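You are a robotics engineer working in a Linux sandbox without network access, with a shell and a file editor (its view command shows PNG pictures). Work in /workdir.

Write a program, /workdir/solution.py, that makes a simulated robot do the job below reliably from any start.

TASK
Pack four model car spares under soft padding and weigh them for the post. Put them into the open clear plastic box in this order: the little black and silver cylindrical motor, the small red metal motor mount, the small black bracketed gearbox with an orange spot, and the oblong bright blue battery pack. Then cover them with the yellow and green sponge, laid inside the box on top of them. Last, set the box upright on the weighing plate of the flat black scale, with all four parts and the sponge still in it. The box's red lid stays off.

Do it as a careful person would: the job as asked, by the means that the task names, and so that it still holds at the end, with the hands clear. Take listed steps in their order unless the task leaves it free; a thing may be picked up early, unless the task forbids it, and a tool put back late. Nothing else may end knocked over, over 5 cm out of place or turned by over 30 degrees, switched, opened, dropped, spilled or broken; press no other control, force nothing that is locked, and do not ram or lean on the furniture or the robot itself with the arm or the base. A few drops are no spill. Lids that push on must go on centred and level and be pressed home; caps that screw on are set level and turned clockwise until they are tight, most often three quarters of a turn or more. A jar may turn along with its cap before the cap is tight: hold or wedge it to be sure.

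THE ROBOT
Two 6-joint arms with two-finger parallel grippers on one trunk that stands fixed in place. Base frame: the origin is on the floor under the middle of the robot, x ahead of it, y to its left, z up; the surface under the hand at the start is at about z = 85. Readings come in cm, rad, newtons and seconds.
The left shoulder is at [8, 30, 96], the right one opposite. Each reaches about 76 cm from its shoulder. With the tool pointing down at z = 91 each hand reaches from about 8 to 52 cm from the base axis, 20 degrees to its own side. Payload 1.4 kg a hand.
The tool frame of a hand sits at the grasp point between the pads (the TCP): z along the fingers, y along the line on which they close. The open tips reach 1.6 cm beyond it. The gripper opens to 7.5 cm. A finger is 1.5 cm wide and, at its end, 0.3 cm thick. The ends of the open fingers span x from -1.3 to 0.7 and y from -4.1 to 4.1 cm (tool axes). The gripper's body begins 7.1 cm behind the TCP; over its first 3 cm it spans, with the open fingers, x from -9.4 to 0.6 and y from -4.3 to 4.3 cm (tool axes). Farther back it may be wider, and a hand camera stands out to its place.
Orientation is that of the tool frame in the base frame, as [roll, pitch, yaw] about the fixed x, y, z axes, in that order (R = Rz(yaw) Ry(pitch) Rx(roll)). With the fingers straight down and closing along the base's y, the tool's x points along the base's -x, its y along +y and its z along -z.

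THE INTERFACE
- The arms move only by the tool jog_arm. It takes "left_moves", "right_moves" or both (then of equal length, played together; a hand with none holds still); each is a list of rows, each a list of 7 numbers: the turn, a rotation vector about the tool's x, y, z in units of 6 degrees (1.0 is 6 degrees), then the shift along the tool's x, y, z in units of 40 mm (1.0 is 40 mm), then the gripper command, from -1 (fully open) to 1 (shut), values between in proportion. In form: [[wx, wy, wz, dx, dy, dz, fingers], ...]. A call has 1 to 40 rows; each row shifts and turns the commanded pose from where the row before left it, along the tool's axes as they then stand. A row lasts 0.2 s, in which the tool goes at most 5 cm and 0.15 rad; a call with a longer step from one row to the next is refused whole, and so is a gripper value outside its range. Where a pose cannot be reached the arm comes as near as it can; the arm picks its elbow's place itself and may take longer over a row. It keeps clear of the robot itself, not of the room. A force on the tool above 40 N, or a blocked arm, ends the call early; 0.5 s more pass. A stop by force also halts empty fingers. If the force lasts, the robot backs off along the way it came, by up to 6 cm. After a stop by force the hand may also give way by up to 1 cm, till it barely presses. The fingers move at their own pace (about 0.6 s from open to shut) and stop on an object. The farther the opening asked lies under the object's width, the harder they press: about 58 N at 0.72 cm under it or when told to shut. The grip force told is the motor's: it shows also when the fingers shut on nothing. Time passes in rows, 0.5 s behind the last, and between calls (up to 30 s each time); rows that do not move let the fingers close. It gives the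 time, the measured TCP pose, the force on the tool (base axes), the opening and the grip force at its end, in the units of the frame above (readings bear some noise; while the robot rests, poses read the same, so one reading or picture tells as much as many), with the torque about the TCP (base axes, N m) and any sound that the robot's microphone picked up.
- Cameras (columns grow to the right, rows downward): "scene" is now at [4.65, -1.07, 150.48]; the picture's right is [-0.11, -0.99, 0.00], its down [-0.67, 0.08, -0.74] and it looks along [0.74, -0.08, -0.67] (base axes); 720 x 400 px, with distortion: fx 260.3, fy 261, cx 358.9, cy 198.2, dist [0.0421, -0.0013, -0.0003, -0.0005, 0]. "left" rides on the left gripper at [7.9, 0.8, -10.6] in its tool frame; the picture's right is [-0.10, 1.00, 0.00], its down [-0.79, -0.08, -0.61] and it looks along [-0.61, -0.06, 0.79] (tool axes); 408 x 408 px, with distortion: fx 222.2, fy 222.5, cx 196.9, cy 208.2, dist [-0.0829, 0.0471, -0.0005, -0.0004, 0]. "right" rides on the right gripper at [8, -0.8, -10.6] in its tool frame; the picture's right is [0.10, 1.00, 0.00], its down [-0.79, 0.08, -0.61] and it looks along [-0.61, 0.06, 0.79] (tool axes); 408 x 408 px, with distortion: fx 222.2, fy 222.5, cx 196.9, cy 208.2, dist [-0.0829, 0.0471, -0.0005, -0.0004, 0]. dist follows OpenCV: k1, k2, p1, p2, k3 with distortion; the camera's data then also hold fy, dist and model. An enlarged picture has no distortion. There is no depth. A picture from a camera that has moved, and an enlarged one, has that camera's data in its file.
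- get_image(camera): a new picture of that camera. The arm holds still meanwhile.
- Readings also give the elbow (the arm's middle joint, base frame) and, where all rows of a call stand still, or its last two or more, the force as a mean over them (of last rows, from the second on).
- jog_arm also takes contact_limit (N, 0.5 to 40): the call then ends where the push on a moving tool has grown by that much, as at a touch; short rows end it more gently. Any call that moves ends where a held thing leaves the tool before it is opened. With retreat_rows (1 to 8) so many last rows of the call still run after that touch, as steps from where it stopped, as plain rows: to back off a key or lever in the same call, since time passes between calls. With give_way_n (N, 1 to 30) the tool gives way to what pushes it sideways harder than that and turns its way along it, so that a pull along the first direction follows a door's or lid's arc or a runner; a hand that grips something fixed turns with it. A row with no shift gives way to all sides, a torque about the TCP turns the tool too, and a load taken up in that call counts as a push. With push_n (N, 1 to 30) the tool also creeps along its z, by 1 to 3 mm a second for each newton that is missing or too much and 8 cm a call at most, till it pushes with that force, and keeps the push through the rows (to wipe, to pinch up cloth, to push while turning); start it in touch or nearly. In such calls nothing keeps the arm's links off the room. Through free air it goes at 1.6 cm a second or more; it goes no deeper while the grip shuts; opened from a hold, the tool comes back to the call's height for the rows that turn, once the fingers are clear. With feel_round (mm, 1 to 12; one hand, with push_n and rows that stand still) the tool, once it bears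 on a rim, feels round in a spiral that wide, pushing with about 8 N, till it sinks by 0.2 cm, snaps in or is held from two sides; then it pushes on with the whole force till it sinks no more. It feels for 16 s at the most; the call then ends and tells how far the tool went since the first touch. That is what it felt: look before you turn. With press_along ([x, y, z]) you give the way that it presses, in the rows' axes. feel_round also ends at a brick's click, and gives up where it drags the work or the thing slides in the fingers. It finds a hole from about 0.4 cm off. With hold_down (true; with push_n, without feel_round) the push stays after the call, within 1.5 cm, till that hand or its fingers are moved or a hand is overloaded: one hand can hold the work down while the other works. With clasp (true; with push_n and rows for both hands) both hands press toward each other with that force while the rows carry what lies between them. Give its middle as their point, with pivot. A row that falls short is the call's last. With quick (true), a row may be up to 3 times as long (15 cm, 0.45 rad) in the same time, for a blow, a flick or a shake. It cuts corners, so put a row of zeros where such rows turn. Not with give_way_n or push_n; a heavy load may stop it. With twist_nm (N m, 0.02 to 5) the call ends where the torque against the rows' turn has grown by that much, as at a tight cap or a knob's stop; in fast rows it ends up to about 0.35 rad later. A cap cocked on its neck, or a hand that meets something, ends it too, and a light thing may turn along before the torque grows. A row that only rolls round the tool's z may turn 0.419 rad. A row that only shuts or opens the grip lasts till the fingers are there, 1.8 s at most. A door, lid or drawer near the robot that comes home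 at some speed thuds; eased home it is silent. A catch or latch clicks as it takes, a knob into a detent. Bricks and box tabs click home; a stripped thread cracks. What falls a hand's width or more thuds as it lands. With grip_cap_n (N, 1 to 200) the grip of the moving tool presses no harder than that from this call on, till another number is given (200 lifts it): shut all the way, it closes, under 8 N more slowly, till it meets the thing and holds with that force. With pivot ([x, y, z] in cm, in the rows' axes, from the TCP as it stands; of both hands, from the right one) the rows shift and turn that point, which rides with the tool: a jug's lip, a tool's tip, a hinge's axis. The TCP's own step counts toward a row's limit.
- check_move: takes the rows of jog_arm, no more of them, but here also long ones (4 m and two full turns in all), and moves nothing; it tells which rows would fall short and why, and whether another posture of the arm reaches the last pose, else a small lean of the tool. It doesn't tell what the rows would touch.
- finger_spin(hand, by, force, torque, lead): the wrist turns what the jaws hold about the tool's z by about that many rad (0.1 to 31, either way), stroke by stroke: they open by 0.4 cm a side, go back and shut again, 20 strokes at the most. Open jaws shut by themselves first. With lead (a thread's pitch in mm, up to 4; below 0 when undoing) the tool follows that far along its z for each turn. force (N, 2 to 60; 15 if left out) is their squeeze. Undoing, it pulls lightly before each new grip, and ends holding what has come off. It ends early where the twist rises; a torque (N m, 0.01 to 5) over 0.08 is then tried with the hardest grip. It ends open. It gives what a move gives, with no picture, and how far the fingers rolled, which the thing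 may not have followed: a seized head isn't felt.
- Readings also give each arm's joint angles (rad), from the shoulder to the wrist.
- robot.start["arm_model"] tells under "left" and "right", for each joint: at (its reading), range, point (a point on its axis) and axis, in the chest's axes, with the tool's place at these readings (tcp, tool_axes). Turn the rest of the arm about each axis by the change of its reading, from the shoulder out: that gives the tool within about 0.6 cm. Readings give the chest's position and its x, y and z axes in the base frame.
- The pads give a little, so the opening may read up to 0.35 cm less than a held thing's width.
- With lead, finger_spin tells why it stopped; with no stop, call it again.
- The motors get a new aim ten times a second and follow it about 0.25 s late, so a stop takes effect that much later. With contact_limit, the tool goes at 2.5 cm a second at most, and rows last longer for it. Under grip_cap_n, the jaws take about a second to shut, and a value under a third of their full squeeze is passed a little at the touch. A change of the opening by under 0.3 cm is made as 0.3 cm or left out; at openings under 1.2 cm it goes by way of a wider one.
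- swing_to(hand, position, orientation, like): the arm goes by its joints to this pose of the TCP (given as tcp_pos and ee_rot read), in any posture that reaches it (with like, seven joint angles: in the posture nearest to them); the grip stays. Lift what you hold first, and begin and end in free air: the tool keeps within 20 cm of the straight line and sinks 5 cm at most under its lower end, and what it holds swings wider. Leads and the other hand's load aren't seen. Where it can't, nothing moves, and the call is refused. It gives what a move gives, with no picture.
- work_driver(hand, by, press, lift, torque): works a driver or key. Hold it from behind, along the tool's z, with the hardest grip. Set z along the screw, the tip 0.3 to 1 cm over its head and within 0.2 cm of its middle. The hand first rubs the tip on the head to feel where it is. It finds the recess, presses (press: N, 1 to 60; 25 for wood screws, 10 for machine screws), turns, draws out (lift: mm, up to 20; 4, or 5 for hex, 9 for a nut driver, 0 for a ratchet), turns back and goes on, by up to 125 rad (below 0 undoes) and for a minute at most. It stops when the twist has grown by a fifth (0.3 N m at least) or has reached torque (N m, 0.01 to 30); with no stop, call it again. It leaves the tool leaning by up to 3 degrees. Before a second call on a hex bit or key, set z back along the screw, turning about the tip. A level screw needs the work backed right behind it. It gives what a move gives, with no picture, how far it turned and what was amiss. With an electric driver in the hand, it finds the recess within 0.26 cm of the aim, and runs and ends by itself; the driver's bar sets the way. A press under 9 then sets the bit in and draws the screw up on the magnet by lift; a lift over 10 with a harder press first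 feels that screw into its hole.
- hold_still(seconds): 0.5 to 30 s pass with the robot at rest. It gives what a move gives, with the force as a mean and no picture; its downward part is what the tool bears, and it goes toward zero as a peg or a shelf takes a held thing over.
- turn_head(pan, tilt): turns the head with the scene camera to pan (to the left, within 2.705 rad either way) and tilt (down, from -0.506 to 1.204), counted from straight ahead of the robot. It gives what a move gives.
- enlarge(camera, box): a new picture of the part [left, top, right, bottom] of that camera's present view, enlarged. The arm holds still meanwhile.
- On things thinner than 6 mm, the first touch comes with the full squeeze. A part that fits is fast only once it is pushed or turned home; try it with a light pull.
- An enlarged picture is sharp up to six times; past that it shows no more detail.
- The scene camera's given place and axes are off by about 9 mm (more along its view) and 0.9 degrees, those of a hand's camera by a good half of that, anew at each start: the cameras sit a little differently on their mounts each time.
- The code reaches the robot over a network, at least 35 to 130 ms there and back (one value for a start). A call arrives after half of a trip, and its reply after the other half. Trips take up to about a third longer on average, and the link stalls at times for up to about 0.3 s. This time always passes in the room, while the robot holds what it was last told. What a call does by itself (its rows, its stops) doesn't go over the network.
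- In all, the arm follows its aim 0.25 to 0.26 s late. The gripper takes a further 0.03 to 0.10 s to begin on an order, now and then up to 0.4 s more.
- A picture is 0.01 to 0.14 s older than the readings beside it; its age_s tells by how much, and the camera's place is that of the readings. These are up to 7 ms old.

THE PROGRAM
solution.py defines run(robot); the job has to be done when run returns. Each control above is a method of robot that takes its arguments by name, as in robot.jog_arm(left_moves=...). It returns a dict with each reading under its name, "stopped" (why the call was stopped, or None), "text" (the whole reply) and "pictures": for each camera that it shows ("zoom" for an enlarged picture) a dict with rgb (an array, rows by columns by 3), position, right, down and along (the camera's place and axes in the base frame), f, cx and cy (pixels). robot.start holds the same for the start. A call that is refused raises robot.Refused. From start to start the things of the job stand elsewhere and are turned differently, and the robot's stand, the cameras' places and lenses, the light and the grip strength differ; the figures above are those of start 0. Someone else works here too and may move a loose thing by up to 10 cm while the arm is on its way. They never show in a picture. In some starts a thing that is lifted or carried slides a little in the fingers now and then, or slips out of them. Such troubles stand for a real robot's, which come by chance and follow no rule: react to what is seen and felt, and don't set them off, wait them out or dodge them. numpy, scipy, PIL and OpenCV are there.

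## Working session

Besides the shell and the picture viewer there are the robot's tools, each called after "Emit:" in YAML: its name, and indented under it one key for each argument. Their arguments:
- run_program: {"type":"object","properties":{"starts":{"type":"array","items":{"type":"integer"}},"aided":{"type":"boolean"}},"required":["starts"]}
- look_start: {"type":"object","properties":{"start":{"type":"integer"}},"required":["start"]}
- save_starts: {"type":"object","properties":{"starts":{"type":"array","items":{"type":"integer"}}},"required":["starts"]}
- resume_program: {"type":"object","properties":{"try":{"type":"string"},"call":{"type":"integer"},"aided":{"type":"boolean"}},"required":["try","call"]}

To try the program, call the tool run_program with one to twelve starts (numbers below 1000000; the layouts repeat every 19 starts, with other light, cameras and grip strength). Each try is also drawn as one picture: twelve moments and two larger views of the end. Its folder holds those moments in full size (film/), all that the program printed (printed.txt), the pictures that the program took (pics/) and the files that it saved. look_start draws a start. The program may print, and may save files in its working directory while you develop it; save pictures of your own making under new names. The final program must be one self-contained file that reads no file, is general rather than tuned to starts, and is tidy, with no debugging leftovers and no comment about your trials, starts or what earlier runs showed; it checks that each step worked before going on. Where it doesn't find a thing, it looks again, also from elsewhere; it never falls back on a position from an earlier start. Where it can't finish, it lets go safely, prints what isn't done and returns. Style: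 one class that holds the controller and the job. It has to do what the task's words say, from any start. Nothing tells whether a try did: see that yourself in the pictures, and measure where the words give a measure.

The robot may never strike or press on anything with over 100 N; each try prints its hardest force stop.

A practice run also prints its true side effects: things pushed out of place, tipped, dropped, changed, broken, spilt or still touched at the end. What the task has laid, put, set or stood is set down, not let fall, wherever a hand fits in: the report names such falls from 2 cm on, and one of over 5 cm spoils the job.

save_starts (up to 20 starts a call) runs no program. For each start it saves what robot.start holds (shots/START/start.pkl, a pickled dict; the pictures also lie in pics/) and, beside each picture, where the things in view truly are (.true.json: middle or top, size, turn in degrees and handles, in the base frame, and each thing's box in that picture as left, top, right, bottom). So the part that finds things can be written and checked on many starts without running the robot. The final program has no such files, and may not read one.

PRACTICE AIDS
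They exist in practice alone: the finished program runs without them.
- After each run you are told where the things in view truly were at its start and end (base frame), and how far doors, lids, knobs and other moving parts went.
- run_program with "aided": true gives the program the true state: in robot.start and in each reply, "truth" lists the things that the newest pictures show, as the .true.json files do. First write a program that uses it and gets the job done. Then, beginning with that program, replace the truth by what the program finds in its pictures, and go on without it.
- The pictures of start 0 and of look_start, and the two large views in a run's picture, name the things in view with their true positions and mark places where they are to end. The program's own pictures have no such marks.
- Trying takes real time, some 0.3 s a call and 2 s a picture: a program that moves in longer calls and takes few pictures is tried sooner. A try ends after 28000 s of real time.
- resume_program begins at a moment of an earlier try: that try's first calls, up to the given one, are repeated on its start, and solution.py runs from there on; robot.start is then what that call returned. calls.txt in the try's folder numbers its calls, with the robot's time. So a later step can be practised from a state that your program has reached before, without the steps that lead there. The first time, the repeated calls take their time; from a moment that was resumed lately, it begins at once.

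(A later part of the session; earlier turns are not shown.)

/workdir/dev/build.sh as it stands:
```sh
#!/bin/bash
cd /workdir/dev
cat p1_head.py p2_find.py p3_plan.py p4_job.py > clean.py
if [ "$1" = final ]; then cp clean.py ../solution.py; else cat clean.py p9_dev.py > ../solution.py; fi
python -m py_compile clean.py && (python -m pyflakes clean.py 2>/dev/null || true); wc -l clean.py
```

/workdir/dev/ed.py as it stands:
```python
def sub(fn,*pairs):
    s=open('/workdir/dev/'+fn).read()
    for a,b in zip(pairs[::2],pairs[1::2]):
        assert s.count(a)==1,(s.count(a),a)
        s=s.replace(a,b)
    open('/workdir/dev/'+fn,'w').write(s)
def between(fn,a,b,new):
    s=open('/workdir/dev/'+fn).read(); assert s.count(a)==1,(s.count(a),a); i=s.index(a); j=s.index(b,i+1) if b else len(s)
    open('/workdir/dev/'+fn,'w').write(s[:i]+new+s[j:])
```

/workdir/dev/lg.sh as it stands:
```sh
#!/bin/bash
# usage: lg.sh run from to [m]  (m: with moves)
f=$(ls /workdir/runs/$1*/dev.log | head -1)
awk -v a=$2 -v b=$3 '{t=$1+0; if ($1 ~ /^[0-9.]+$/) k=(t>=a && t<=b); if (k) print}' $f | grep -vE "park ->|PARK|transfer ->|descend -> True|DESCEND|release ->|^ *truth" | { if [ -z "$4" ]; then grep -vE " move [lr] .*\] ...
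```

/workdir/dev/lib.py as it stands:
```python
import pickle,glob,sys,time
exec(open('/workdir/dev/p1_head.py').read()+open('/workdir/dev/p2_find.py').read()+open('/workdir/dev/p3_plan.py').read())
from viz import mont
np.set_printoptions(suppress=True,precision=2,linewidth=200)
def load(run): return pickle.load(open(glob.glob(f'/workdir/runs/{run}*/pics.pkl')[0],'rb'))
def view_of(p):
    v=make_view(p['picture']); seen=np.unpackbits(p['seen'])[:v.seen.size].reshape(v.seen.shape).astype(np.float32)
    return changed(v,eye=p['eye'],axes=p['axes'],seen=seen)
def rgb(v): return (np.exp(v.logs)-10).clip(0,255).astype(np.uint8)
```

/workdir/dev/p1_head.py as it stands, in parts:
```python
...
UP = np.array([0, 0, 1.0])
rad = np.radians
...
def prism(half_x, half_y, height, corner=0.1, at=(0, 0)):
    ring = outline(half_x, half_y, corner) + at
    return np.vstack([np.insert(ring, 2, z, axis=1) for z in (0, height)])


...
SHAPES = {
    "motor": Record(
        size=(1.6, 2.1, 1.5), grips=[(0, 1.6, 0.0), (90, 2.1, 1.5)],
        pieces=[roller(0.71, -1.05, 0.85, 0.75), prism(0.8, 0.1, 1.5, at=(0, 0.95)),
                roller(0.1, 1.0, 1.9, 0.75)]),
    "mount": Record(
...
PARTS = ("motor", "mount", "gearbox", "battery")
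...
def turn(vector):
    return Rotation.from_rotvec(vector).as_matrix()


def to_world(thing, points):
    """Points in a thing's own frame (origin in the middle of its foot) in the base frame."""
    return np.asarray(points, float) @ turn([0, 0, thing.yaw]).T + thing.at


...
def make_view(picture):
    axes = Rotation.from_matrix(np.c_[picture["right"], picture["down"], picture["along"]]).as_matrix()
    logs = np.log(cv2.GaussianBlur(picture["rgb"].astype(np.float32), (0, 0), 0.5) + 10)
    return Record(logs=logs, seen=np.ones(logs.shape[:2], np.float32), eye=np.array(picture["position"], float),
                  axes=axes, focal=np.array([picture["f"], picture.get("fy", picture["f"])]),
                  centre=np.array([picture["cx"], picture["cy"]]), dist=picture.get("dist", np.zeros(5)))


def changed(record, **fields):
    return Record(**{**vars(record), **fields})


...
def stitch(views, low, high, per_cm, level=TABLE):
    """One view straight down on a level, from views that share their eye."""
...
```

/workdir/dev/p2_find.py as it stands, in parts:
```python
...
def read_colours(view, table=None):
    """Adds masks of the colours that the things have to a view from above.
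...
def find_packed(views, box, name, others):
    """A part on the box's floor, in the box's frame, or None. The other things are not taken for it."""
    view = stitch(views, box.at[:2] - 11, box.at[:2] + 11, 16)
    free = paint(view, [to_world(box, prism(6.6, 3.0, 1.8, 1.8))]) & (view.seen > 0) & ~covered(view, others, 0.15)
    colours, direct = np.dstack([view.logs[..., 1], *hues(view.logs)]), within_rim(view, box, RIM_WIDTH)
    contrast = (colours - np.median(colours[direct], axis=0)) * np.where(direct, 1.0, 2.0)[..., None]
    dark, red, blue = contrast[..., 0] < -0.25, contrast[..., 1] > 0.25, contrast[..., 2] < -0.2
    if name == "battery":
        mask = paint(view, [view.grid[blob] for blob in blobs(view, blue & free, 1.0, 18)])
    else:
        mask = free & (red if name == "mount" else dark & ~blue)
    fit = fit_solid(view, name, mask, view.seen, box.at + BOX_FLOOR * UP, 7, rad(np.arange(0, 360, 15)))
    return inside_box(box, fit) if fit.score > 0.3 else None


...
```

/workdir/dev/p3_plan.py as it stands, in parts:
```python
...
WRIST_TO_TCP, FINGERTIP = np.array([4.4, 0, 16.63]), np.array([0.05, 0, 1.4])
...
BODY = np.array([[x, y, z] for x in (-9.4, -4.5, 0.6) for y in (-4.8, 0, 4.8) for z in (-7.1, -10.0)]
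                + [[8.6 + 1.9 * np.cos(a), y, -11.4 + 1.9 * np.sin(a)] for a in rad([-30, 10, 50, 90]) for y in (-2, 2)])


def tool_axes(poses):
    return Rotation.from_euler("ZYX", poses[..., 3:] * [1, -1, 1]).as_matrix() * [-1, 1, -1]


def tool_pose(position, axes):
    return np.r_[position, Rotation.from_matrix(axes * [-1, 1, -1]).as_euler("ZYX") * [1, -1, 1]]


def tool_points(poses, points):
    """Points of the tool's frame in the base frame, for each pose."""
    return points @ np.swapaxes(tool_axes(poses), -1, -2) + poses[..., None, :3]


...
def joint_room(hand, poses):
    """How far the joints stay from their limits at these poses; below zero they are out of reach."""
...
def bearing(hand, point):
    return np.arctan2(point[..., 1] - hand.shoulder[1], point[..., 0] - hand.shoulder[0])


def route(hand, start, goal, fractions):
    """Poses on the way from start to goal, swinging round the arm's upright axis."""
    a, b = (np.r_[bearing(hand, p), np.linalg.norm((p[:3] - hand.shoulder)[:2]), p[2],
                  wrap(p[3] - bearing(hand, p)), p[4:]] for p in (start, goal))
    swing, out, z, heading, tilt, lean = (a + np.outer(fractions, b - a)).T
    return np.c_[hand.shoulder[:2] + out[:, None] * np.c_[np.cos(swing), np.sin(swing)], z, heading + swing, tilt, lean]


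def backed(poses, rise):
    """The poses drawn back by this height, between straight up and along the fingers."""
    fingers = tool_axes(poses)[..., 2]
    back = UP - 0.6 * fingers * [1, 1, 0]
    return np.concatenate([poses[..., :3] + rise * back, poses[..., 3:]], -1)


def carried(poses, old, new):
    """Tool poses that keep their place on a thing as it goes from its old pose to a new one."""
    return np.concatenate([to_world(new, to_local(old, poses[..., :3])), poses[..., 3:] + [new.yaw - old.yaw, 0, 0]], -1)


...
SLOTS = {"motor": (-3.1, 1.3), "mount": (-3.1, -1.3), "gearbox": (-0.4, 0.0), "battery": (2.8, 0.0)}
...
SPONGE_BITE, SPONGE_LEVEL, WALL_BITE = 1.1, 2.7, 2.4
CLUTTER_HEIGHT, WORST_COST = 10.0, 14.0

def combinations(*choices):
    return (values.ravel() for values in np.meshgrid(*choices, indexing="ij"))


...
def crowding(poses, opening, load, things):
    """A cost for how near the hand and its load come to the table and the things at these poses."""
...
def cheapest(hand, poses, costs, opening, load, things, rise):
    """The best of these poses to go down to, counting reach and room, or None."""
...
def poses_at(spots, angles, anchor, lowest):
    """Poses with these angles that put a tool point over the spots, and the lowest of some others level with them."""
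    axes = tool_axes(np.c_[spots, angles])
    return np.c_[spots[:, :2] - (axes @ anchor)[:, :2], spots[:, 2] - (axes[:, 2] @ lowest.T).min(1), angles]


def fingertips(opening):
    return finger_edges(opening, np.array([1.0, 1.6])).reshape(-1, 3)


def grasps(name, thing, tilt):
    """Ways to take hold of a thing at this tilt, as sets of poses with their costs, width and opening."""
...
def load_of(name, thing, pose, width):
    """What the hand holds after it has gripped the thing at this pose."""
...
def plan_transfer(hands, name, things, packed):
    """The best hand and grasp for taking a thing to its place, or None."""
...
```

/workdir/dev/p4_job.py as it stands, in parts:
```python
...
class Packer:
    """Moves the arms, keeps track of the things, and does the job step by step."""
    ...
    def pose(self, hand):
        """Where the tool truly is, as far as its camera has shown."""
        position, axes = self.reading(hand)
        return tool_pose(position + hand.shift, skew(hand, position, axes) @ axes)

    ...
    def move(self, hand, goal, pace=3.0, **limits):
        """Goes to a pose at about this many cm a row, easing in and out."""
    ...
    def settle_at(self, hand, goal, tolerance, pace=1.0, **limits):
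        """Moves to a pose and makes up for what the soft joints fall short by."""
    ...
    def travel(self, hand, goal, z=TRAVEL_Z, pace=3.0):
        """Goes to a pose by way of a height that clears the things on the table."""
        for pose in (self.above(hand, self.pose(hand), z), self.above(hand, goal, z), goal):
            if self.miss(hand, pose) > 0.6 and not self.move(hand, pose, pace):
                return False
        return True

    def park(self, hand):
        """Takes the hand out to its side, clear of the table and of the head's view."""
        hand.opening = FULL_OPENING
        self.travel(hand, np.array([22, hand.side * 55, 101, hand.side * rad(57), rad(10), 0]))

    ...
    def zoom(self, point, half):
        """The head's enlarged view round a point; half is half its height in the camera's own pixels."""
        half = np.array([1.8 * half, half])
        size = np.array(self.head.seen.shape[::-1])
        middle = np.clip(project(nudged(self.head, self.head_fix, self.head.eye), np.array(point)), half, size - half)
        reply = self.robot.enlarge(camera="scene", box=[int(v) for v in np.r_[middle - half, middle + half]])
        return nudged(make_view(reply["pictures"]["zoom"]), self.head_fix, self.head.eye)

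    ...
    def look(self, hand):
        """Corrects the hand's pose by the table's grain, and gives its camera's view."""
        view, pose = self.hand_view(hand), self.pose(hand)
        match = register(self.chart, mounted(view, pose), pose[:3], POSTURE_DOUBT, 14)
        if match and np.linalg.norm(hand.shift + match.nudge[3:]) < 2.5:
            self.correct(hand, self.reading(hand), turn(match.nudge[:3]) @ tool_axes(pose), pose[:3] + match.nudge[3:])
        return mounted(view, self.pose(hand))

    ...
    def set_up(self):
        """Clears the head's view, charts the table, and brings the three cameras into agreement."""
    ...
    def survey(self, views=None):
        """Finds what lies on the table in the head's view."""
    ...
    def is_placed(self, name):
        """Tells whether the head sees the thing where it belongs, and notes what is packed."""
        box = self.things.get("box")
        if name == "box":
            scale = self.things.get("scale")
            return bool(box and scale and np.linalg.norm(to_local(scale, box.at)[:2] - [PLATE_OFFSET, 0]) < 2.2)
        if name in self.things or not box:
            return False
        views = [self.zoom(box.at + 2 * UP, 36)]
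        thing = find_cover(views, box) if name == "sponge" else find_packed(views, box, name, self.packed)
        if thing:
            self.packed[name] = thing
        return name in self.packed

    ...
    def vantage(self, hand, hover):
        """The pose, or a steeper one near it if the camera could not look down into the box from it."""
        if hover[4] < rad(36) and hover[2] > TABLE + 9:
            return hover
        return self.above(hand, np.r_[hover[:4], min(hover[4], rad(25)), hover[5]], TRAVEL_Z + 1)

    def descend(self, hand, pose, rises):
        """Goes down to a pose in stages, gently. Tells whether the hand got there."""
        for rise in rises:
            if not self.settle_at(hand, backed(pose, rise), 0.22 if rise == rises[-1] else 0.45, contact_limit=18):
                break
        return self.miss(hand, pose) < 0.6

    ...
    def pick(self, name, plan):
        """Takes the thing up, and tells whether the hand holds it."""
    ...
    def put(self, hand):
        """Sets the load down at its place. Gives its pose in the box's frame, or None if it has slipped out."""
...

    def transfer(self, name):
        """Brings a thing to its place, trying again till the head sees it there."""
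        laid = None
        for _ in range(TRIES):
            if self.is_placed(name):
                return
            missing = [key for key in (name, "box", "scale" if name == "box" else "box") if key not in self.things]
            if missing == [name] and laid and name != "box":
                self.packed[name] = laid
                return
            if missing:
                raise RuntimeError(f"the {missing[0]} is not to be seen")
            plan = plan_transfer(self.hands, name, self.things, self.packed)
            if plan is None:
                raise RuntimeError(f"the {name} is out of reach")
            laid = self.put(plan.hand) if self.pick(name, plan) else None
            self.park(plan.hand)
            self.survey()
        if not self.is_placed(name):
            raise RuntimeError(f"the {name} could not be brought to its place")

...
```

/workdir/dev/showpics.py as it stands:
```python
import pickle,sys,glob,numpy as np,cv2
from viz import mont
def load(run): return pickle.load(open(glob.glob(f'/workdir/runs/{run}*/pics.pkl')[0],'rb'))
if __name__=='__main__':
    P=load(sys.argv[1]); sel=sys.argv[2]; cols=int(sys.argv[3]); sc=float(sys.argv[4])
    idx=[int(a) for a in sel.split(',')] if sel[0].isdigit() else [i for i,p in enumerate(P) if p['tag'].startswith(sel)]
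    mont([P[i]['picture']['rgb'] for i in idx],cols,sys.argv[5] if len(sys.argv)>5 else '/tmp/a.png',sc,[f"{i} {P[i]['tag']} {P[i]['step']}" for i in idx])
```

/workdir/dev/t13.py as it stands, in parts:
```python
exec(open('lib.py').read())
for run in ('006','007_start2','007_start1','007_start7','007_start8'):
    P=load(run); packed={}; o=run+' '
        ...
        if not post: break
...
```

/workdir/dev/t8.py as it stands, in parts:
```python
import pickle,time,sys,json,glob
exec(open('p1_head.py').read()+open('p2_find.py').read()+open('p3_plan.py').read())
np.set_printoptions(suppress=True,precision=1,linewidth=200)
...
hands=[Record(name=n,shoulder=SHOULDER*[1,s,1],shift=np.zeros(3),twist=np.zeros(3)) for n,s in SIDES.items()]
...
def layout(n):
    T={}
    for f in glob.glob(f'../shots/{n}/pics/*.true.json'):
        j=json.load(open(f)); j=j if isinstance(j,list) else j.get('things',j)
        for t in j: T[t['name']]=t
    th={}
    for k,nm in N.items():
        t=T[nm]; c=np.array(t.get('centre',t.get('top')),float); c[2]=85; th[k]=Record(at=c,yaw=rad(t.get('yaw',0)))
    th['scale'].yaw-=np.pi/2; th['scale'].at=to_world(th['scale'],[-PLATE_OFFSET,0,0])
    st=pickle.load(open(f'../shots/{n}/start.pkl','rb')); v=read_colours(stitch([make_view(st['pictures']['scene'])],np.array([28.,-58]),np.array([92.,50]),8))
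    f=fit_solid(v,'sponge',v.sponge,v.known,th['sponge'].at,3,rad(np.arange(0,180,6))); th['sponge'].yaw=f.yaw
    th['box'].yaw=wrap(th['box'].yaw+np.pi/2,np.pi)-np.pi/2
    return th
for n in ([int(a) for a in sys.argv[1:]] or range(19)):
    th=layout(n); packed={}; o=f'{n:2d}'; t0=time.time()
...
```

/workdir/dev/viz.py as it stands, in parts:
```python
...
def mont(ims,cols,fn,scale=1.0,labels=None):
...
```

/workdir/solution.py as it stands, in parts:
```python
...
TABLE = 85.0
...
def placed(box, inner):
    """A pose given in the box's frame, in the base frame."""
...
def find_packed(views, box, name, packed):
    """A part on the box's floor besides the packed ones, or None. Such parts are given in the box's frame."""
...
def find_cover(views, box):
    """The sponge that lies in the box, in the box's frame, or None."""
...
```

```bash
cd /workdir/dev; sed -i 's/colours, direct = np.dstack(\[view.logs\[..., 1\], \*hues/colours, direct = np.dstack([view.logs[..., 0], *hues/; s/np.where(direct, 1.0, 2.0)\[..., None\]/np.where(direct[..., None], 1.0, [1.3, 2.0, 2.0])/' p2_find.py;  sed -i 's/fit.score > 0.3 else None/fit.score > -0.3 else None/' p2_find.py; python t13.py; sed -i 's/fit.score > -0.3 else None/fit.score > 0.3 else None/' p2_find.py
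```

```text
006 mot (-5.0,-4.3 y95 s0.01)>(-3.2,0.7 y174 s0.62) mou (3.2,-3.3 y-66 s0.15)>(-2.7,-1.4 y-3 s0.71) gea (-2.1,1.3 y271 s0.03)>(0.3,-0.3 y-48 s0.54) bat (-5.3,3.5 y95 s0.00)>(2.5,0.0 y85 s0.79) 
007_start2 mot (-0.7,-3.7 y267 s0.03)>(-3.1,1.3 y169 s0.64) mou (-2.1,-4.5 y184 s0.01)>(-3.0,-1.0 y0 s0.56) gea (-3.1,-3.4 y-38 s0.03)>(-0.1,-0.3 y260 s0.62) 
007_start1 mot (1.9,-3.8 y-87 s0.15)>(-3.0,1.1 y175 s0.55) mou (1.3,-3.4 y-46 s0.11)>(-2.7,-1.9 y191 s0.12) gea (-3.7,1.9 y-86 s0.08)>(-0.2,-0.4 y1 s0.38) bat (-5.8,0.4 y76 s0.00)>(2.9,-0.8 y87 s0.84) 
007_start7 mot (4.1,-4.0 y78 s0.05)>(-2.8,1.2 y183 s0.64) mou (-4.4,-3.3 y180 s0.01)>(-2.3,-1.9 y273 s0.68) gea (-2.7,-3.4 y142 s0.14)>(-0.0,0.4 y187 s0.74) bat (-3.8,3.4 y164 s0.00)>(3.3,0.4 y255 s0.80) spo None>(1.2,0.4 y0 s0.89) 
007_start8 mot (-5.6,-4.1 y-26 s0.00)>(-3.0,1.1 y176 s0.64) mou (-6.0,-2.4 y176 s0.20)>(-3.0,-1.2 y-4 s0.70) gea (3.6,0.6 y34 s0.00)>(-0.3,-0.3 y-16 s0.73) bat (7.2,-1.4 y239 s0.00)>(3.1,0.1 y257 s0.78) spo None>(0.4,0.2 y0 s0.93) 
```

```bash
cd /workdir/dev; cat > t15.py <<'E'
src=open('t8.py').read(); exec(src[:src.index('for n in ([int')])
h=hands[1]
for n in (10,14,1):
    th=layout(n); s=th['sponge']; print(n,{k:(v.at[:2],round(np.degrees(v.yaw))) for k,v in th.items()}); print('  dist',np.linalg.norm((s.at-h.shoulder)[:2]),'bearing',np.degrees(bearing(h,s.at)))
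# reach of fingertip at height 87.3 by pitch and roll
for roll in (0,30,60,90,-30,-60,-90,115):
    o=f'roll {roll}:'
    for pitch in range(35,86,5):
        axes=tool_axes(np.array([0,0,0,0,rad(pitch),0]))@turn([0,0,rad(roll)])
        r=np.arange(50,82,0.2); P=np.tile(tool_pose(UP,axes),(len(r),1)); P[:,:3]=np.c_[6+r,-30+0*r,87.3+0*r]-axes@FINGERTIP
        ok=joint_room(h,P)>0.02
        o+=f' {pitch}:{r[ok].max() if ok.any() else 0:.1f}/{tool_points(P[:1],BODY)[0,:,2].min()-85:.1f}'
    print(o)
E
python t15.py; ls ../shots/10/pics; python - <<'E'
import sys; sys.path.insert(0,'/workdir/dev')
from viz import mont; import pickle
mont([pickle.load(open(f'/workdir/shots/{n}/start.pkl','rb'))['pictures']['scene']['rgb'][20:300,130:600] for n in (10,14)],2,'/tmp/a.png',1.5,['10','14'])
E
```

```text
10 {'motor': (array([39.8, 10.4]), 44), 'mount': (array([59.8, 17.5]), 120), 'gearbox': (array([50.7,  7.8]), -45), 'battery': (array([51.6, 23.2]), 117), 'sponge': (array([ 74.7, -18. ]), 116), 'box': (array([51.7, -6.3]), -48), 'scale': (array([67.9,  4.3]), 45)}
  dist 69.74016059631639 bearing 9.908037102758414
14 {'motor': (array([43.3, 12.7]), 22), 'mount': (array([53.9, 22.7]), -35), 'gearbox': (array([47.1,  8.3]), 28), 'battery': (array([47.7, 16.3]), -166), 'sponge': (array([ 76.7, -24.9]), 66), 'box': (array([54.7, -9.1]), -53), 'scale': (array([67.9,  4.3]), 45)}
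  dist 70.88370757797593 bearing 4.125929413446593
1 {'motor': (array([49.7, 31.8]), 88), 'mount': (array([68.2, 17.6]), 68), 'gearbox': (array([62.7, 18.4]), -153), 'battery': (array([58.1, 31.3]), -63), 'sponge': (array([ 59.7, -24.6]), 72), 'box': (array([51.8,  6.4]), -89), 'scale': (array([71.,  5.]), 0)}
  dist 53.970825452275605 bearing 5.742283277804124
roll 0: 35:61.4/6.0 40:63.8/4.7 45:66.0/3.4 50:68.0/2.1 55:70.0/0.8 60:71.8/-0.5 65:73.4/-1.9 70:74.8/-3.2 75:76.0/-4.5 80:77.0/-5.8 85:77.6/-7.0
roll 30: 35:62.0/6.2 40:64.2/4.9 45:66.4/3.6 50:68.6/2.3 55:70.4/1.1 60:72.2/-0.2 65:73.8/-1.5 70:75.0/-2.9 75:76.2/-4.2 80:77.0/-5.4 85:77.6/-6.6
roll 60: 35:63.6/6.7 40:65.6/6.0 45:67.8/5.2 50:69.8/4.4 55:71.6/3.4 60:73.2/2.2 65:74.6/1.1 70:75.6/-0.0 75:76.6/-1.2 80:77.2/-2.4 85:77.6/-3.5
roll 90: 35:65.6/6.5 40:67.6/5.7 45:69.6/4.9 50:71.4/4.1 55:73.0/3.2 60:74.4/2.4 65:75.6/1.5 70:76.4/0.7 75:77.0/-0.1 80:77.4/-1.0 85:77.4/-1.7
roll -30: 35:62.0/6.2 40:64.2/4.9 45:66.4/3.6 50:68.6/2.3 55:70.4/1.1 60:72.2/-0.2 65:73.8/-1.5 70:75.0/-2.9 75:76.2/-4.2 80:77.0/-5.4 85:77.6/-6.6
roll -60: 35:63.6/6.7 40:65.6/6.0 45:67.8/5.2 50:69.8/4.4 55:71.6/3.4 60:73.2/2.2 65:74.6/1.1 70:75.6/-0.0 75:76.6/-1.2 80:77.2/-2.4 85:77.6/-3.5
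roll -90: 35:65.6/6.5 40:67.6/5.7 45:69.6/4.9 50:71.4/4.1 55:73.0/3.2 60:74.4/2.4 65:75.6/1.5 70:76.4/0.7 75:77.0/-0.1 80:77.4/-1.0 85:77.4/-1.7
roll 115: 35:67.4/4.5 40:69.4/3.4 45:71.2/2.4 50:72.8/1.4 55:74.2/0.3 60:75.4/-0.7 65:76.4/-1.7 70:77.0/-2.6 75:77.4/-3.6 80:77.6/-4.4 85:77.4/-5.3
000_left.json
000_left.png
000_left.true.json
000_right.json
000_right.png
000_right.true.json
000_scene.json
000_scene.png
000_scene.true.json
```

View /tmp/a.png

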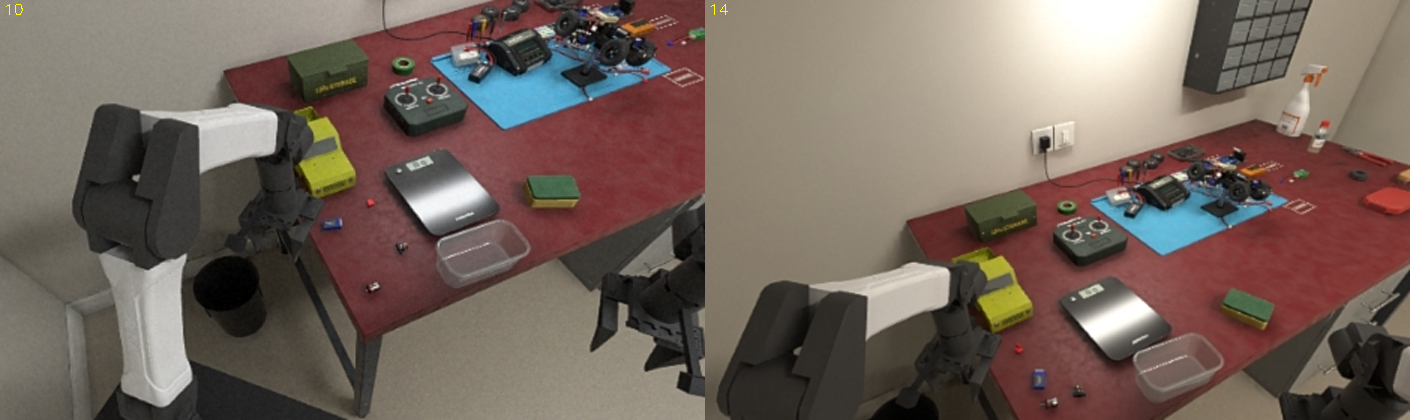

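```bash
cd /workdir/dev; cat > /tmp/e.py <<'E'
import sys; sys.path.insert(0,'/workdir/dev')
from ed import *
sub('p3_plan.py','''for y in (-2, 2)])
''','''for y in (-2, 2)]
                + [[x, y, z] for x in (1.2, 7.6) for y in (-3, 3) for z in (-15, -19)])
''')
open('/workdir/dev/p3_plan.py','a').write('''

def plan_drag(hands, name, things, packed, table):
    """How to press the fingertips on a thing and slide it to where it can be gripped, or None."""
    thing, (length, width, height) = things[name], SHAPES[name].size
    others = {key: other for key, other in things.items() if key != name}
    hand = min(hands, key=lambda hand: np.linalg.norm(thing.at - hand.shoulder))
    opening, dent = (3.2, 0.9) if name == "sponge" else (0.4, 0.1)
    u, v, heading, tilt = combinations(length * np.linspace(-0.2, 0.2, 5), width * np.linspace(-0.15, 0.15, 3),
                                       np.arange(-40, 41, 10), np.arange(15, 61, 2.5))
    angles = np.c_[bearing(hand, thing.at) + rad(heading), rad(tilt), 0 * u]
    poses = poses_at(to_world(thing, np.c_[u, v, 0 * u + height - dent]), angles, FINGERTIP, fingertips(opening))
    start = cheapest(hand, poses, (3 * u / length) ** 2 + (8 * v / width) ** 2 + (heading / 40) ** 2 + tilt / 30,
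                     opening, np.zeros((0, 3)), others, DRAG_RISE)
    if start is None:
        return None
    shifts = np.c_[tuple(combinations(*[np.arange(-14, 14.1, 2)] * 2, [0]))]
    options = []
    for spin in rad(np.arange(-60, 61, 15)):
        spun = changed(thing, yaw=thing.yaw + spin)
        ends = carried(start.pose, thing, spun) + np.c_[shifts, 0 * shifts]
        grips = np.vstack([grasp.poses[:1] + [0, 0, 0, flip, 0, 0] for grasp in grasps(name, spun, rad(35))
                           for flip in (0, np.pi)])
        easy = joint_room(hand, (grips[:, None] + np.c_[shifts, 0 * shifts]).reshape(-1, 6)).reshape(len(grips), -1)
        for shift, end in zip(*(a[(easy.max(0) > 0.1) & (joint_room(hand, ends) > 0.03)] for a in (shifts, ends))):
            goal = changed(spun, at=thing.at + shift)
            load = load_of(name, thing, start.pose, width).corners + [0, 0, 0]
            edge = min(cv2.pointPolygonTest(table[:, :2].astype(np.float32), tuple(map(float, corner[:2])), True)
                       for corner in to_world(goal, prism(length / 2, width / 2, 0)[2::5]))
            way = route(hand, start.pose, end, np.linspace(0.25, 1, 4))
            cost = np.linalg.norm(shift) / 4 + 2 * abs(spin) + max(4 - edge, 0) ** 2 + 3 * crowding(way, opening, load, others).max()
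            options.append(Record(cost=cost, hand=hand, opening=opening, pose=start.pose, end=end, goal=goal))
    for option in sorted(options, key=lambda option: option.cost)[:8]:
        if option.cost < WORST_COST and plan_transfer(hands, name, {**things, name: option.goal}, packed):
            return option
    return None
''')
sub('p3_plan.py','CLUTTER_HEIGHT, WORST_COST = 10.0, 14.0','DRAG_RISE, CLUTTER_HEIGHT, WORST_COST = 3.5, 10.0, 14.0')
E
python /tmp/e.py; cat > t16.py <<'E'
src=open('t8.py').read(); exec(src[:src.index('for n in ([int')])
for n in (10,14):
    th=layout(n); st=pickle.load(open(f'../shots/{n}/start.pkl','rb')); v=read_colours(stitch([make_view(st['pictures']['scene'])],np.array([28.,-58]),np.array([92.,50]),8))
    packed={k:Record(at=np.r_[SLOTS[k],.4],yaw=0) for k in PARTS}
    for k in PARTS: th.pop(k)
    t0=time.time(); p=plan_drag(hands,'sponge',th,packed,v.table)
    print(n,th['sponge'],time.time()-t0)
    if p: print(p.cost,p.pose[:3],np.degrees(p.pose[3:]),p.end[:3],np.degrees(p.end[3:]),p.goal.at,np.degrees(p.goal.yaw))
E
python t16.py
```

```text
10 namespace(at=array([ 74.7, -18. ,  85. ]), yaw=np.float64(2.0158552860534513)) 0.23114633560180664
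5.9982422649244524 [ 73.2 -17.4  88.6] [ 9.9 55.   0. ] [ 63.4 -17.   88.6] [69.9 55.   0. ] [ 64.7 -16.   85. ] 175.50000000000003
14 namespace(at=array([ 76.7, -24.9,  85. ]), yaw=np.float64(1.1519173063162578)) 0.08775019645690918
```

```bash
cd /workdir/dev; cat >> t16.py <<'E'
thing=th['sponge']; hand=hands[1]; length,width,height=9,6,3.2
u, v, heading, tilt = combinations(length * np.linspace(-0.2, 0.2, 5), width * np.linspace(-0.15, 0.15, 3), np.arange(-40, 41, 10), np.arange(15, 61, 2.5))
angles = np.c_[bearing(hand, thing.at) + rad(heading), rad(tilt), 0 * u]
poses = poses_at(to_world(thing, np.c_[u, v, 0 * u + height - .9]), angles, FINGERTIP, fingertips(3.2))
r0=joint_room(hand,poses); r1=joint_room(hand,backed(poses,3.5)); ok=(r0>0.02)
print(np.c_[u,v,heading,tilt,r0*100,r1*100,crowding(poses,3.2,np.zeros((0,3)),{k:t for k,t in th.items() if k!='sponge'})][ok][:20])
E
python t16.py
```

```text
10 namespace(at=array([ 74.7, -18. ,  85. ]), yaw=np.float64(2.0158552860534513)) 0.22800445556640625
5.9982422649244524 [ 73.2 -17.4  88.6] [ 9.9 55.   0. ] [ 63.4 -17.   88.6] [69.9 55.   0. ] [ 64.7 -16.   85. ] 175.50000000000003
14 namespace(at=array([ 76.7, -24.9,  85. ]), yaw=np.float64(1.1519173063162578)) 0.08804655075073242
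[[ -1.8  -0.9 -20.   60.    2.2   7.5  12. ]
 [ -1.8  -0.9 -10.   60.    6.9  11.6  12. ]
 [ -1.8  -0.9   0.   57.5   2.9   8.3   2.6]
 [ -1.8  -0.9   0.   60.    7.9  12.5  12. ]
 [ -1.8  -0.9  10.   60.    5.9  10.6  12. ]
 [ -1.8   0.  -20.   60.    6.7  10.9  12. ]
 [ -1.8   0.  -10.   57.5   6.4  10.7   2.6]
 [ -1.8   0.  -10.   60.   10.5  14.5  12. ]
 [ -1.8   0.    0.   55.    2.1   7.1   0. ]
 [ -1.8   0.    0.   57.5   7.5  11.7   2.6]
 [ -1.8   0.    0.   60.   11.4  15.4  12. ]
 [ -1.8   0.   10.   57.5   5.6  10.    2.6]
 [ -1.8   0.   10.   60.    9.8  13.8  12. ]
 [ -1.8   0.   20.   60.    5.1   9.3  12. ]
 [ -1.8   0.9 -30.   60.    2.8   6.7  12.1]
 [ -1.8   0.9 -20.   57.5   6.2   9.9   2.6]
 [ -1.8   0.9 -20.   60.   10.3  13.7  12.2]
 [ -1.8   0.9 -10.   55.    5.6   9.6   0. ]
 [ -1.8   0.9 -10.   57.5  10.1  13.7   2.6]
 [ -1.8   0.9 -10.   60.   13.6  17.1  12. ]]
```

```bash
cd /workdir/dev; sed -i '/^thing=th/,$d' t16.py; sed -i 's/^src=open(.t8.py.).read(); /src=open("t8.py").read().replace("open(\x27p3_plan.py\x27).read()","open(\x27p3_plan.py\x27).read().replace(\x27    for option in sorted(options, key=lambda option: option.cost)[:8]:\x27,\x27    print(start.pose,[(round(o.cost,1),o.goal.at[:2],round(np.degrees(o.goal.yaw))) for o in sorted(options, key=lambda option: option.cost)[:8]]);\\\\n    for option in sorted(options, key=lambda option: option.cost)[:8]:\x27)"); /' t16.py; python t16.py; python - <<'E'
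exec(open('/workdir/dev/t8.py').read().split('for n in ([int')[0].replace("open('p","open('/workdir/dev/p"))
st=pickle.load(open(f'/workdir/shots/14/start.pkl','rb')); v=read_colours(stitch([make_view(st['pictures']['scene'])],np.array([28.,-58]),np.array([92.,50]),8)); print(v.table[:,:2].round().tolist())
E
```

```text
[ 73.2 -17.4  88.6   0.2   1.    0. ] [(np.float64(6.0), array([ 64.7, -16. ]), 176), (np.float64(9.6), array([ 62.7, -16. ]), 161), (np.float64(11.2), array([ 64.7, -18. ]), 176), (np.float64(11.9), array([ 62.7, -16. ]), 176), (np.float64(12.5), array([ 60.7, -14. ]), 176), (np.float64(13.0), array([ 60.7, -14. ]), 161), (np.float64(15.9), array([ 64.7, -20. ]), 161), (np.float64(16.4), array([ 62.7, -18. ]), 161)]
10 namespace(at=array([ 74.7, -18. ,  85. ]), yaw=np.float64(2.0158552860534513)) 0.23572635650634766
5.9982422649244524 [ 73.2 -17.4  88.6] [ 9.9 55.   0. ] [ 63.4 -17.   88.6] [69.9 55.   0. ] [ 64.7 -16.   85. ] 175.50000000000003
[ 74.9 -26.6  88.6   0.1   1.   -0. ] [(np.float64(23.2), array([ 62.7, -22.9]), 36), (np.float64(23.8), array([ 62.7, -16.9]), 36), (np.float64(26.6), array([ 62.7, -18.9]), 36), (np.float64(28.2), array([ 62.7, -20.9]), 36), (np.float64(29.0), array([ 62.7, -14.9]), 36), (np.float64(30.1), array([ 64.7, -20.9]), 21), (np.float64(30.2), array([ 62.7, -14.9]), 21), (np.float64(30.6), array([ 62.7, -12.9]), 21)]
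14 namespace(at=array([ 76.7, -24.9,  85. ]), yaw=np.float64(1.1519173063162578)) 0.09255123138427734
[[92.0, 34.0], [91.0, 35.0], [85.0, 41.0], [85.0, 41.0], [45.0, 25.0], [45.0, 25.0], [41.0, 21.0], [33.0, 13.0], [28.0, 8.0], [28.0, 6.0], [29.0, 5.0], [75.0, -42.0], [76.0, -43.0], [91.0, -58.0], [92.0, -58.0]]
```

```bash
cd /workdir/dev; cat > /tmp/e.py <<'E'
import sys; sys.path.insert(0,'/workdir/dev')
from ed import *
between('p3_plan.py','    shifts = np.c_[tuple(combinations(',None,'''    shifts = np.c_[tuple(combinations(*[np.arange(-13.5, 14, 1.5)] * 2, *[[0]] * 4))]
    load, options = load_of(name, thing, start.pose, width).corners, []
    for spin in rad(np.arange(-60, 61, 15)):
        spun = changed(thing, yaw=thing.yaw + spin)
        ends = carried(start.pose, thing, spun) + shifts
        grips = [pose for grasp in grasps(name, spun, rad(45)) for pose in grasp.poses[grasp.costs < 0.1]]
        easy = np.max([joint_room(hand, grip + shifts) for grip in grips], 0) > 0.08
        for index in np.flatnonzero(easy & (joint_room(hand, ends) > 0.03)):
            goal = changed(spun, at=thing.at + shifts[index, :3])
            edge = min(cv2.pointPolygonTest(table[:, :2].astype(np.float32), corner[:2].tolist(), True)
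                       for corner in tool_points(ends[index], load))
            way = route(hand, start.pose, ends[index], np.linspace(0.25, 1, 4))
            cost = (np.linalg.norm(shifts[index]) / 4 + 2 * abs(spin) + max(4 - edge, 0) ** 2
                    + 2 * crowding(way, opening, load, others).max())
            options.append(Record(cost=cost, hand=hand, opening=opening, pose=start.pose, end=ends[index], goal=goal))
    options = sorted((option for option in options if option.cost < WORST_COST), key=lambda option: option.cost)[:8]
    sequels = [plan_transfer([hand], name, {**things, name: option.goal}, packed) for option in options]
    return min((changed(option, cost=option.cost + sequel.cost) for option, sequel in zip(options, sequels) if sequel),
               key=lambda option: option.cost, default=None)
''')
sub('p4_job.py','''    def transfer(self, name):''','''    def draw_nearer(self, name):
        """Presses the fingertips on a thing that cannot be gripped where it lies, and slides it to a better place."""
        plan = plan_drag(self.hands, name, self.things, self.packed, self.table)
        if plan is None:
            raise RuntimeError(f"the {name} is out of reach")
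        hand, hover = plan.hand, backed(plan.pose, DRAG_RISE)
        self.travel(hand, self.vantage(hand, hover))
        self.look(hand)
        hand.opening = plan.opening
        if self.travel(hand, hover, TABLE + 11) and self.descend(hand, plan.pose, (1.8, 0)):
            for pose in route(hand, plan.pose, plan.end, np.linspace(0.25, 1, 4)):
                if not self.move(hand, pose, 0.6):
                    break
                self.zoom(pose[:3], 50)
        self.settle_at(hand, backed(self.pose(hand), DRAG_RISE), 0.7)
        self.park(hand)

    def transfer(self, name):''','''            if plan is None:
                raise RuntimeError(f"the {name} is out of reach")
            laid = self.put(plan.hand) if self.pick(name, plan) else None
            self.park(plan.hand)
''','''            if plan:
                laid = self.put(plan.hand) if self.pick(name, plan) else None
                self.park(plan.hand)
            else:
                self.draw_nearer(name)
''','''        thing = find_cover(views, box) if name == "sponge" else find_packed(views, box, name, self.packed)
''','''        others = {key: placed(box, self.packed[key]) if key in self.packed else self.things[key]
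                  for key in PARTS if key in {**self.packed, **self.things}}
        thing = find_cover(views, box) if name == "sponge" else find_packed(views, box, name, others)
''')
E
python /tmp/e.py; sed -i 's/^src=.*exec(src/src=open("t8.py").read(); exec(src/' t16.py; python t16.py
cat > p9x.py <<'E'
def _run_sponge_only(self):
    self.set_up(); self.survey()
    self.packed = {k: Record(at=np.r_[SLOTS[k], .4], yaw=0.) for k in PARTS}
    for k in PARTS: self.things.pop(k, None)
    self.draw_nearer('sponge'); self.survey()
Packer.run = _run_sponge_only
E
./build.sh; cat p9x.py >> ../solution.py
```

```text
10 namespace(at=array([ 74.7, -18. ,  85. ]), yaw=np.float64(2.0158552860534513)) 0.6801645755767822
9.011959490166731 [ 73.2 -17.4  88.6] [ 9.9 55.   0. ] [ 65.7 -18.6  88.6] [54.9 55.   0. ] [ 67.2 -18.   85. ] 160.50000000000003
14 namespace(at=array([ 76.7, -24.9,  85. ]), yaw=np.float64(1.1519173063162578)) 0.35905933380126953
1226 clean.py
```

Emit:
run_program:
  starts: [10,14]
  aided: true

```text
start 10: the program ran to its end; ended at 74 s after 44 calls; force stops 0; side effects: none; picture: runs/008_start10/film.png
truly, at the start (base frame, cm): brushless motor middle [39.8, 10.4, 85.8], turned 44.0 degrees; food box middle [51.7, -6.3, 88.0], turned -48.0 degrees; motor mount middle [59.8, 17.5, 85.5], turned 120.0 degrees; small bracketed gearbox middle [50.7, 7.8, 85.6], turned -45.0 degrees; small battery pack middle [51.6, 23.2, 85.5], turned 117.0 degrees; sponge middle [74.7, -18.0, 86.6]; scale pan top [66.6, 3.0, 86.8], turned 135.0 degrees; pickup body shell middle [69.6, 35.0, 88.8], turned -45.0 degrees; scale middle [67.9, 4.2, 85.9], turned 135.0 degrees
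truly, at the end (base frame, cm): brushless motor middle [39.8, 10.4, 85.8], turned 44.0 degrees; food box middle [51.7, -6.3, 88.0], turned -48.0 degrees; motor mount middle [59.8, 17.5, 85.5], turned 120.0 degrees; small bracketed gearbox middle [50.7, 7.8, 85.6], turned -45.0 degrees; small battery pack middle [51.6, 23.2, 85.5], turned 117.0 degrees; sponge middle [76.1, -17.6, 86.6]; scale pan top [66.6, 3.0, 86.8], turned 135.0 degrees
truly, parts that move: scale tare button slides from 0 (shut) to 2 (open) mm: -0 at the start, -0 to -0 on the way, -0 at the end; throttle stick turns from 0 (shut) to 25 (open) degrees: 0 at the start, 0 to 0 on the way, 0 at the end; radio power switch slides from 0 (shut) to 10 (open) mm: 0 at the start, 0 to 0 on the way, 0 at the end; steering stick turns from 0 (shut) to 25 (open) degrees: -0 at the start, -0 to -0 on the way, -0 at the end; front right wheel turns from 0 (shut) to 360 (open) degrees: -0 at the start, -0 to -0 on the way, -0 at the end

start 14: the program ran to its end; ended at 47 s after 31 calls; force stops 0; side effects: none; picture: runs/008_start14/film.png
truly, at the start (base frame, cm): brushless motor middle [43.3, 12.7, 85.8], turned 22.0 degrees; food box middle [54.7, -9.1, 88.0], turned -53.0 degrees; motor mount middle [53.9, 22.7, 85.5], turned -35.0 degrees; small bracketed gearbox middle [47.1, 8.3, 85.6], turned 28.0 degrees; small battery pack middle [47.7, 16.3, 85.5], turned -166.0 degrees; sponge middle [76.7, -24.9, 86.6]; scale pan top [66.6, 3.0, 86.8], turned 135.0 degrees; pickup body shell middle [69.6, 35.0, 88.8], turned -45.0 degrees; scale middle [67.9, 4.2, 85.9], turned 135.0 degrees
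truly, at the end (base frame, cm): brushless motor middle [43.3, 12.7, 85.8], turned 22.0 degrees; food box middle [54.7, -9.1, 88.0], turned -53.0 degrees; motor mount middle [53.9, 22.7, 85.5], turned -35.0 degrees; small bracketed gearbox middle [47.1, 8.3, 85.6], turned 28.0 degrees; small battery pack middle [47.7, 16.3, 85.5], turned -166.0 degrees; sponge middle [76.7, -24.9, 86.6]; scale pan top [66.6, 3.0, 86.8], turned 135.0 degrees
truly, parts that move: scale tare button slides from 0 (shut) to 2 (open) mm: -0 at the start, -0 to -0 on the way, -0 at the end; throttle stick turns from 0 (shut) to 25 (open) degrees: 0 at the start, 0 to 0 on the way, 0 at the end; radio power switch slides from 0 (shut) to 10 (open) mm: 0 at the start, 0 to 0 on the way, 0 at the end
Traceback (most recent call last):
  File "solution.py", line 1307, in run
    try: p.run()
         ~~~~~^^
  File "solution.py", line 1314, in _run_sponge_only
    self.draw_nearer('sponge'); self.survey()
    ~~~~~~~~~~~~~~~~^^^^^^^^^^
  File "solution.py", line 1273, in g
    r = f(self, *a, **k)
  File "solution.py", line 1177, in draw_nearer
    raise RuntimeError(f"the {name} is out of reach")
RuntimeError: the sponge is out of reach
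```

```bash
cd /workdir/dev; W=200 ./lg.sh 008_start10 45 80 m; python showpics.py 008_start10 zoom50 3 0.6; python - <<'E'
import sys; sys.path.insert(0,'/workdir/dev')
from showpics import *
P=load('008_start10'); Z=[p for p in P if p['tag']=='zoom50'][5:]+[p for p in P if p['tag'].startswith('look')]
mont([p['picture']['rgb'] for p in Z],3,'/tmp/a.png',0.65,[str(p['time']) for p in Z])
E
```

```text
 46.0 move r [22.00 -55.00 101.00 | -57 10 0] err [-0.11 -0.16 -0.3 ] [-0.2 -0.4 -0.7] w7.50 F [-0. 3. -1.] 
 46.0 head [0.37 0.3 0.13] [ 0.93 -0.02 -0.24] [(array([-0.53, -0.07, 0.18]), array([-0.12, 0.21, -0.34]), array([ 0.99, 1.16, -0.63])), (array([-0.89, -0.07, 0.28]), array([-0.27, -0.07, -0.13]), arr
 46.0 pic 6 zoom100
 46.0 fit_box 1.50 -> (51.84,-6.11 y-49 s0.78)
 46.0 fit_box 1.00 -> (51.84,-6.11 y-49 s0.78)
 46.0 find_scale -> (68.83,4.99 y46 s0.89)
 46.0 find_sponge -> (75.14,-17.92 y108 s0.86)
 46.0 pic 7 zoom25
 46.0 fit_small battery -> (51.92,23.26 y117 s0.92 sh0.30)
 46.0 pic 8 zoom25
 46.0 fit_small mount -> (59.93,17.44 y117 s0.81 sh1.00)
 46.0 pic 9 zoom25
 46.0 fit_small motor -> (50.96,8.02 y20 s0.51 sh0.10)
 46.0 fit_small gearbox -> (50.91,7.97 y-45 s0.60 sh0.08)
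 46.0 pic 10 zoom25
 46.0 fit_small motor -> (40.13,10.58 y45 s0.67 sh0.52)
 46.0 fit_small gearbox -> (40.43,10.38 y-45 s0.56 sh0.53)
 46.0 survey box:(51.84,-6.11 y-49 s0.78) scale:(68.83,4.99 y46 s0.89) sponge:(75.14,-17.92 y108 s0.86) motor:(40.13,10.58 y45 s0.67 sh0.52) battery:(51.92,23.26 y117 s0.92 sh0.30) mount:(59.93,17.44 
 46.0 DRAW_NEARER sponge
 46.0 plan_transfer sponge -> <cost 10.0 [62.39 -13.94 88.87 | 333 45 6] right>
 46.0 plan_transfer sponge -> <cost 6.4 [66.59 -15.02 88.51 | 348 50 0] right>
 46.0 plan_transfer sponge -> <cost 9.1 [66.56 -13.66 88.77 | 348 50 6] right>
 46.0 plan_transfer sponge -> <cost 10.0 [66.65 -12.18 88.87 | 348 45 6] right>
 46.0 plan_transfer sponge -> <cost 9.4 [61.06 -12.53 89.03 | 333 35 6] right>
 46.0 plan_transfer sponge -> <cost 7.3 [65.24 -13.70 88.96 | 348 40 6] right>
 46.0 plan_transfer sponge -> <cost 8.2 [63.77 -11.89 88.96 | 348 40 6] right>
 46.0 plan_transfer sponge -> <cost 6.6 [63.73 -16.12 88.87 | 333 45 6] right>
 46.0 plan_drag sponge -> <cost 10.9 [73.76 -17.26 88.63 | 10 55 0] right>
 54.0 move r [61.25 -19.59 98.50 | 10 35 0] err [-0.17 0.05 0.67] [-0.3 0.7 0.3] w7.50 F [-10. -2. -3.] 
 54.8 move r [61.25 -19.59 98.50 | 10 35 0] err [-0.01 0. 0.09] [-0.1 0. 0.1] w7.50 F [-13. -3. -5.] 
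 54.8 register -> <n138 rot [ 0.12 0.01 -0.17] shift [-0. -0.22 0.01]>
 54.8 pic 11 lookr
 54.8 bias [-0.27 -0.29 -0.13] [0.98 0.86 2.95]
 56.7 move r [71.57 -17.65 96.00 | 10 55 0] err [-0.04 -0.08 -0.07] [ 0.2 -0.4 -0.1] w3.20 F [-14. -4. -2.] 
 57.7 move r [72.06 -17.55 92.13 | 10 55 0] err [0.24 0.08 0.37] [ 0.1 0.3 -0.1] w3.20 F [ 1. -0. 2.] 
 59.2 move r [72.89 -17.41 90.43 | 10 55 0] err [-0.21 -0.07 -0.36] [ 0. -0.2 -0. ] w3.20 F [-14. -3. -0.] 
 60.5 move r [73.76 -17.26 88.63 | 10 55 0] err [0.43 0.15 1.24] [0. 1.7 0. ] w3.20 F [-15. -4. 0.] 
 61.7 move r [73.76 -17.26 88.63 | 10 55 0] err [0.52 0.14 1. ] [ 0. 1.9 -0.1] w3.20 F [8. 1. 4.] 
 62.7 move r [73.76 -17.26 88.63 | 10 55 0] err [0.35 0.07 0.88] [-0.1 1.2 0.1] w3.20 F [-14. -3. 3.] 
 62.7 descend -> False
 64.2 move r [72.39 -17.49 93.00 | 10 56 0] err [-0.03 -0.08 -2.43] [ 0.1 -2.3 -0.2] w3.20 F [15. 3. 0.] 
 65.4 move r [72.39 -17.49 93.00 | 10 56 0] err [-0.72 -0.11 -1.8 ] [ 0.2 -3. -0.2] w3.20 F [12. 2. -0.] 
 66.4 move r [72.39 -17.49 93.00 | 10 56 0] err [-0.34 -0.06 -0.51] [ 0.1 -1.4 -0.2] w3.20 F [ 7. 2. -1.] 
 67.4 move r [72.05 -17.54 97.50 | 10 60 -0] err [0.07 0.05 0.02] [-0.3 0.3 0.4] w7.50 F [16. 2. 2.] 
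 73.8 move r [22.00 -55.00 101.00 | -57 10 0] err [ 0.19 -0.33 0.03] [-0. 0.5 1.1] w7.50 F [ 5. -5. 3.] 
 73.8 draw_nearer -> None
 73.8 pic 12 zoom100
 73.8 fit_box 1.50 -> (51.84,-6.11 y-49 s0.78)
 73.8 fit_box 1.00 -> (51.84,-6.11 y-49 s0.78)
 73.8 find_scale -> (68.96,4.99 y44 s0.89)
 73.8 find_sponge -> (76.41,-17.57 y110 s0.86)
 73.8 survey box:(51.84,-6.11 y-49 s0.78) scale:(68.96,4.99 y44 s0.89) sponge:(76.41,-17.57 y110 s0.86) 
 73.8 END cpu 9
```

View /tmp/a.png

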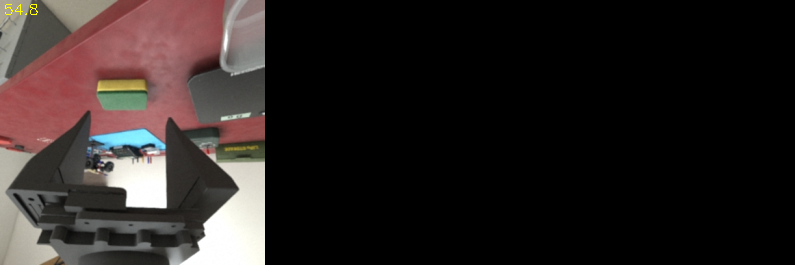

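```bash
cd /workdir/dev; cat > /tmp/e.py <<'E'
import sys; sys.path.insert(0,'/workdir/dev')
from ed import *
between('p4_job.py','        if self.travel(hand, hover, TABLE + 11) and self.descend','        self.park(hand)\n\n    def transfer','''        self.travel(hand, hover, TABLE + 11)
        self.settle_at(hand, plan.pose + [0.2, 0, 1.8, 0, 0, 0], 0.3)
        self.zoom(plan.pose[:3], 40)
        self.move(hand, plan.pose, 0.6)
        self.zoom(plan.pose[:3], 40)
        for pose in route(hand, plan.pose, plan.end, np.linspace(0.25, 1, 4)):
            if not self.move(hand, pose, 0.6):
                break
            self.zoom(pose[:3], 40)
        self.settle_at(hand, self.pose(hand) + [0, 0, DRAG_RISE, 0, 0, 0], 0.7)
''')
E
python /tmp/e.py; ./build.sh; cat p9x.py >> ../solution.py
```

```text
1230 clean.py
```

Emit:
run_program:
  starts: [10]
  aided: true

```text
start 10: the program ran to its end; ended at 86 s after 50 calls; force stops 0; side effects: none; picture: runs/009_start10/film.png
truly, at the start (base frame, cm): brushless motor middle [39.8, 10.4, 85.8], turned 44.0 degrees; food box middle [51.7, -6.3, 88.0], turned -48.0 degrees; motor mount middle [59.8, 17.5, 85.5], turned 120.0 degrees; small bracketed gearbox middle [50.7, 7.8, 85.6], turned -45.0 degrees; small battery pack middle [51.6, 23.2, 85.5], turned 117.0 degrees; sponge middle [74.7, -18.0, 86.6]; scale pan top [66.6, 3.0, 86.8], turned 135.0 degrees; pickup body shell middle [69.6, 35.0, 88.8], turned -45.0 degrees; scale middle [67.9, 4.2, 85.9], turned 135.0 degrees
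truly, at the end (base frame, cm): brushless motor middle [39.8, 10.4, 85.8], turned 44.0 degrees; food box middle [46.5, 1.8, 88.0], turned -48.0 degrees; motor mount middle [59.8, 17.5, 85.5], turned 120.0 degrees; small bracketed gearbox middle [50.7, 7.8, 85.6], turned -45.0 degrees; small battery pack middle [51.6, 23.2, 85.5], turned 117.0 degrees; sponge middle [62.3, -15.6, 86.6]; scale pan top [66.6, 3.0, 86.8], turned 135.0 degrees
truly, parts that move: scale tare button slides from 0 (shut) to 2 (open) mm: -0 at the start, -0 to -0 on the way, -0 at the end; throttle stick turns from 0 (shut) to 25 (open) degrees: 0 at the start, 0 to 0 on the way, 0 at the end; radio power switch slides from 0 (shut) to 10 (open) mm: 0 at the start, 0 to 0 on the way, 0 at the end; steering stick turns from 0 (shut) to 25 (open) degrees: -0 at the start, -0 to -0 on the way, -0 at the end; front right wheel turns from 0 (shut) to 360 (open) degrees: -0 at the start, -0 to -0 on the way, -0 at the end
```

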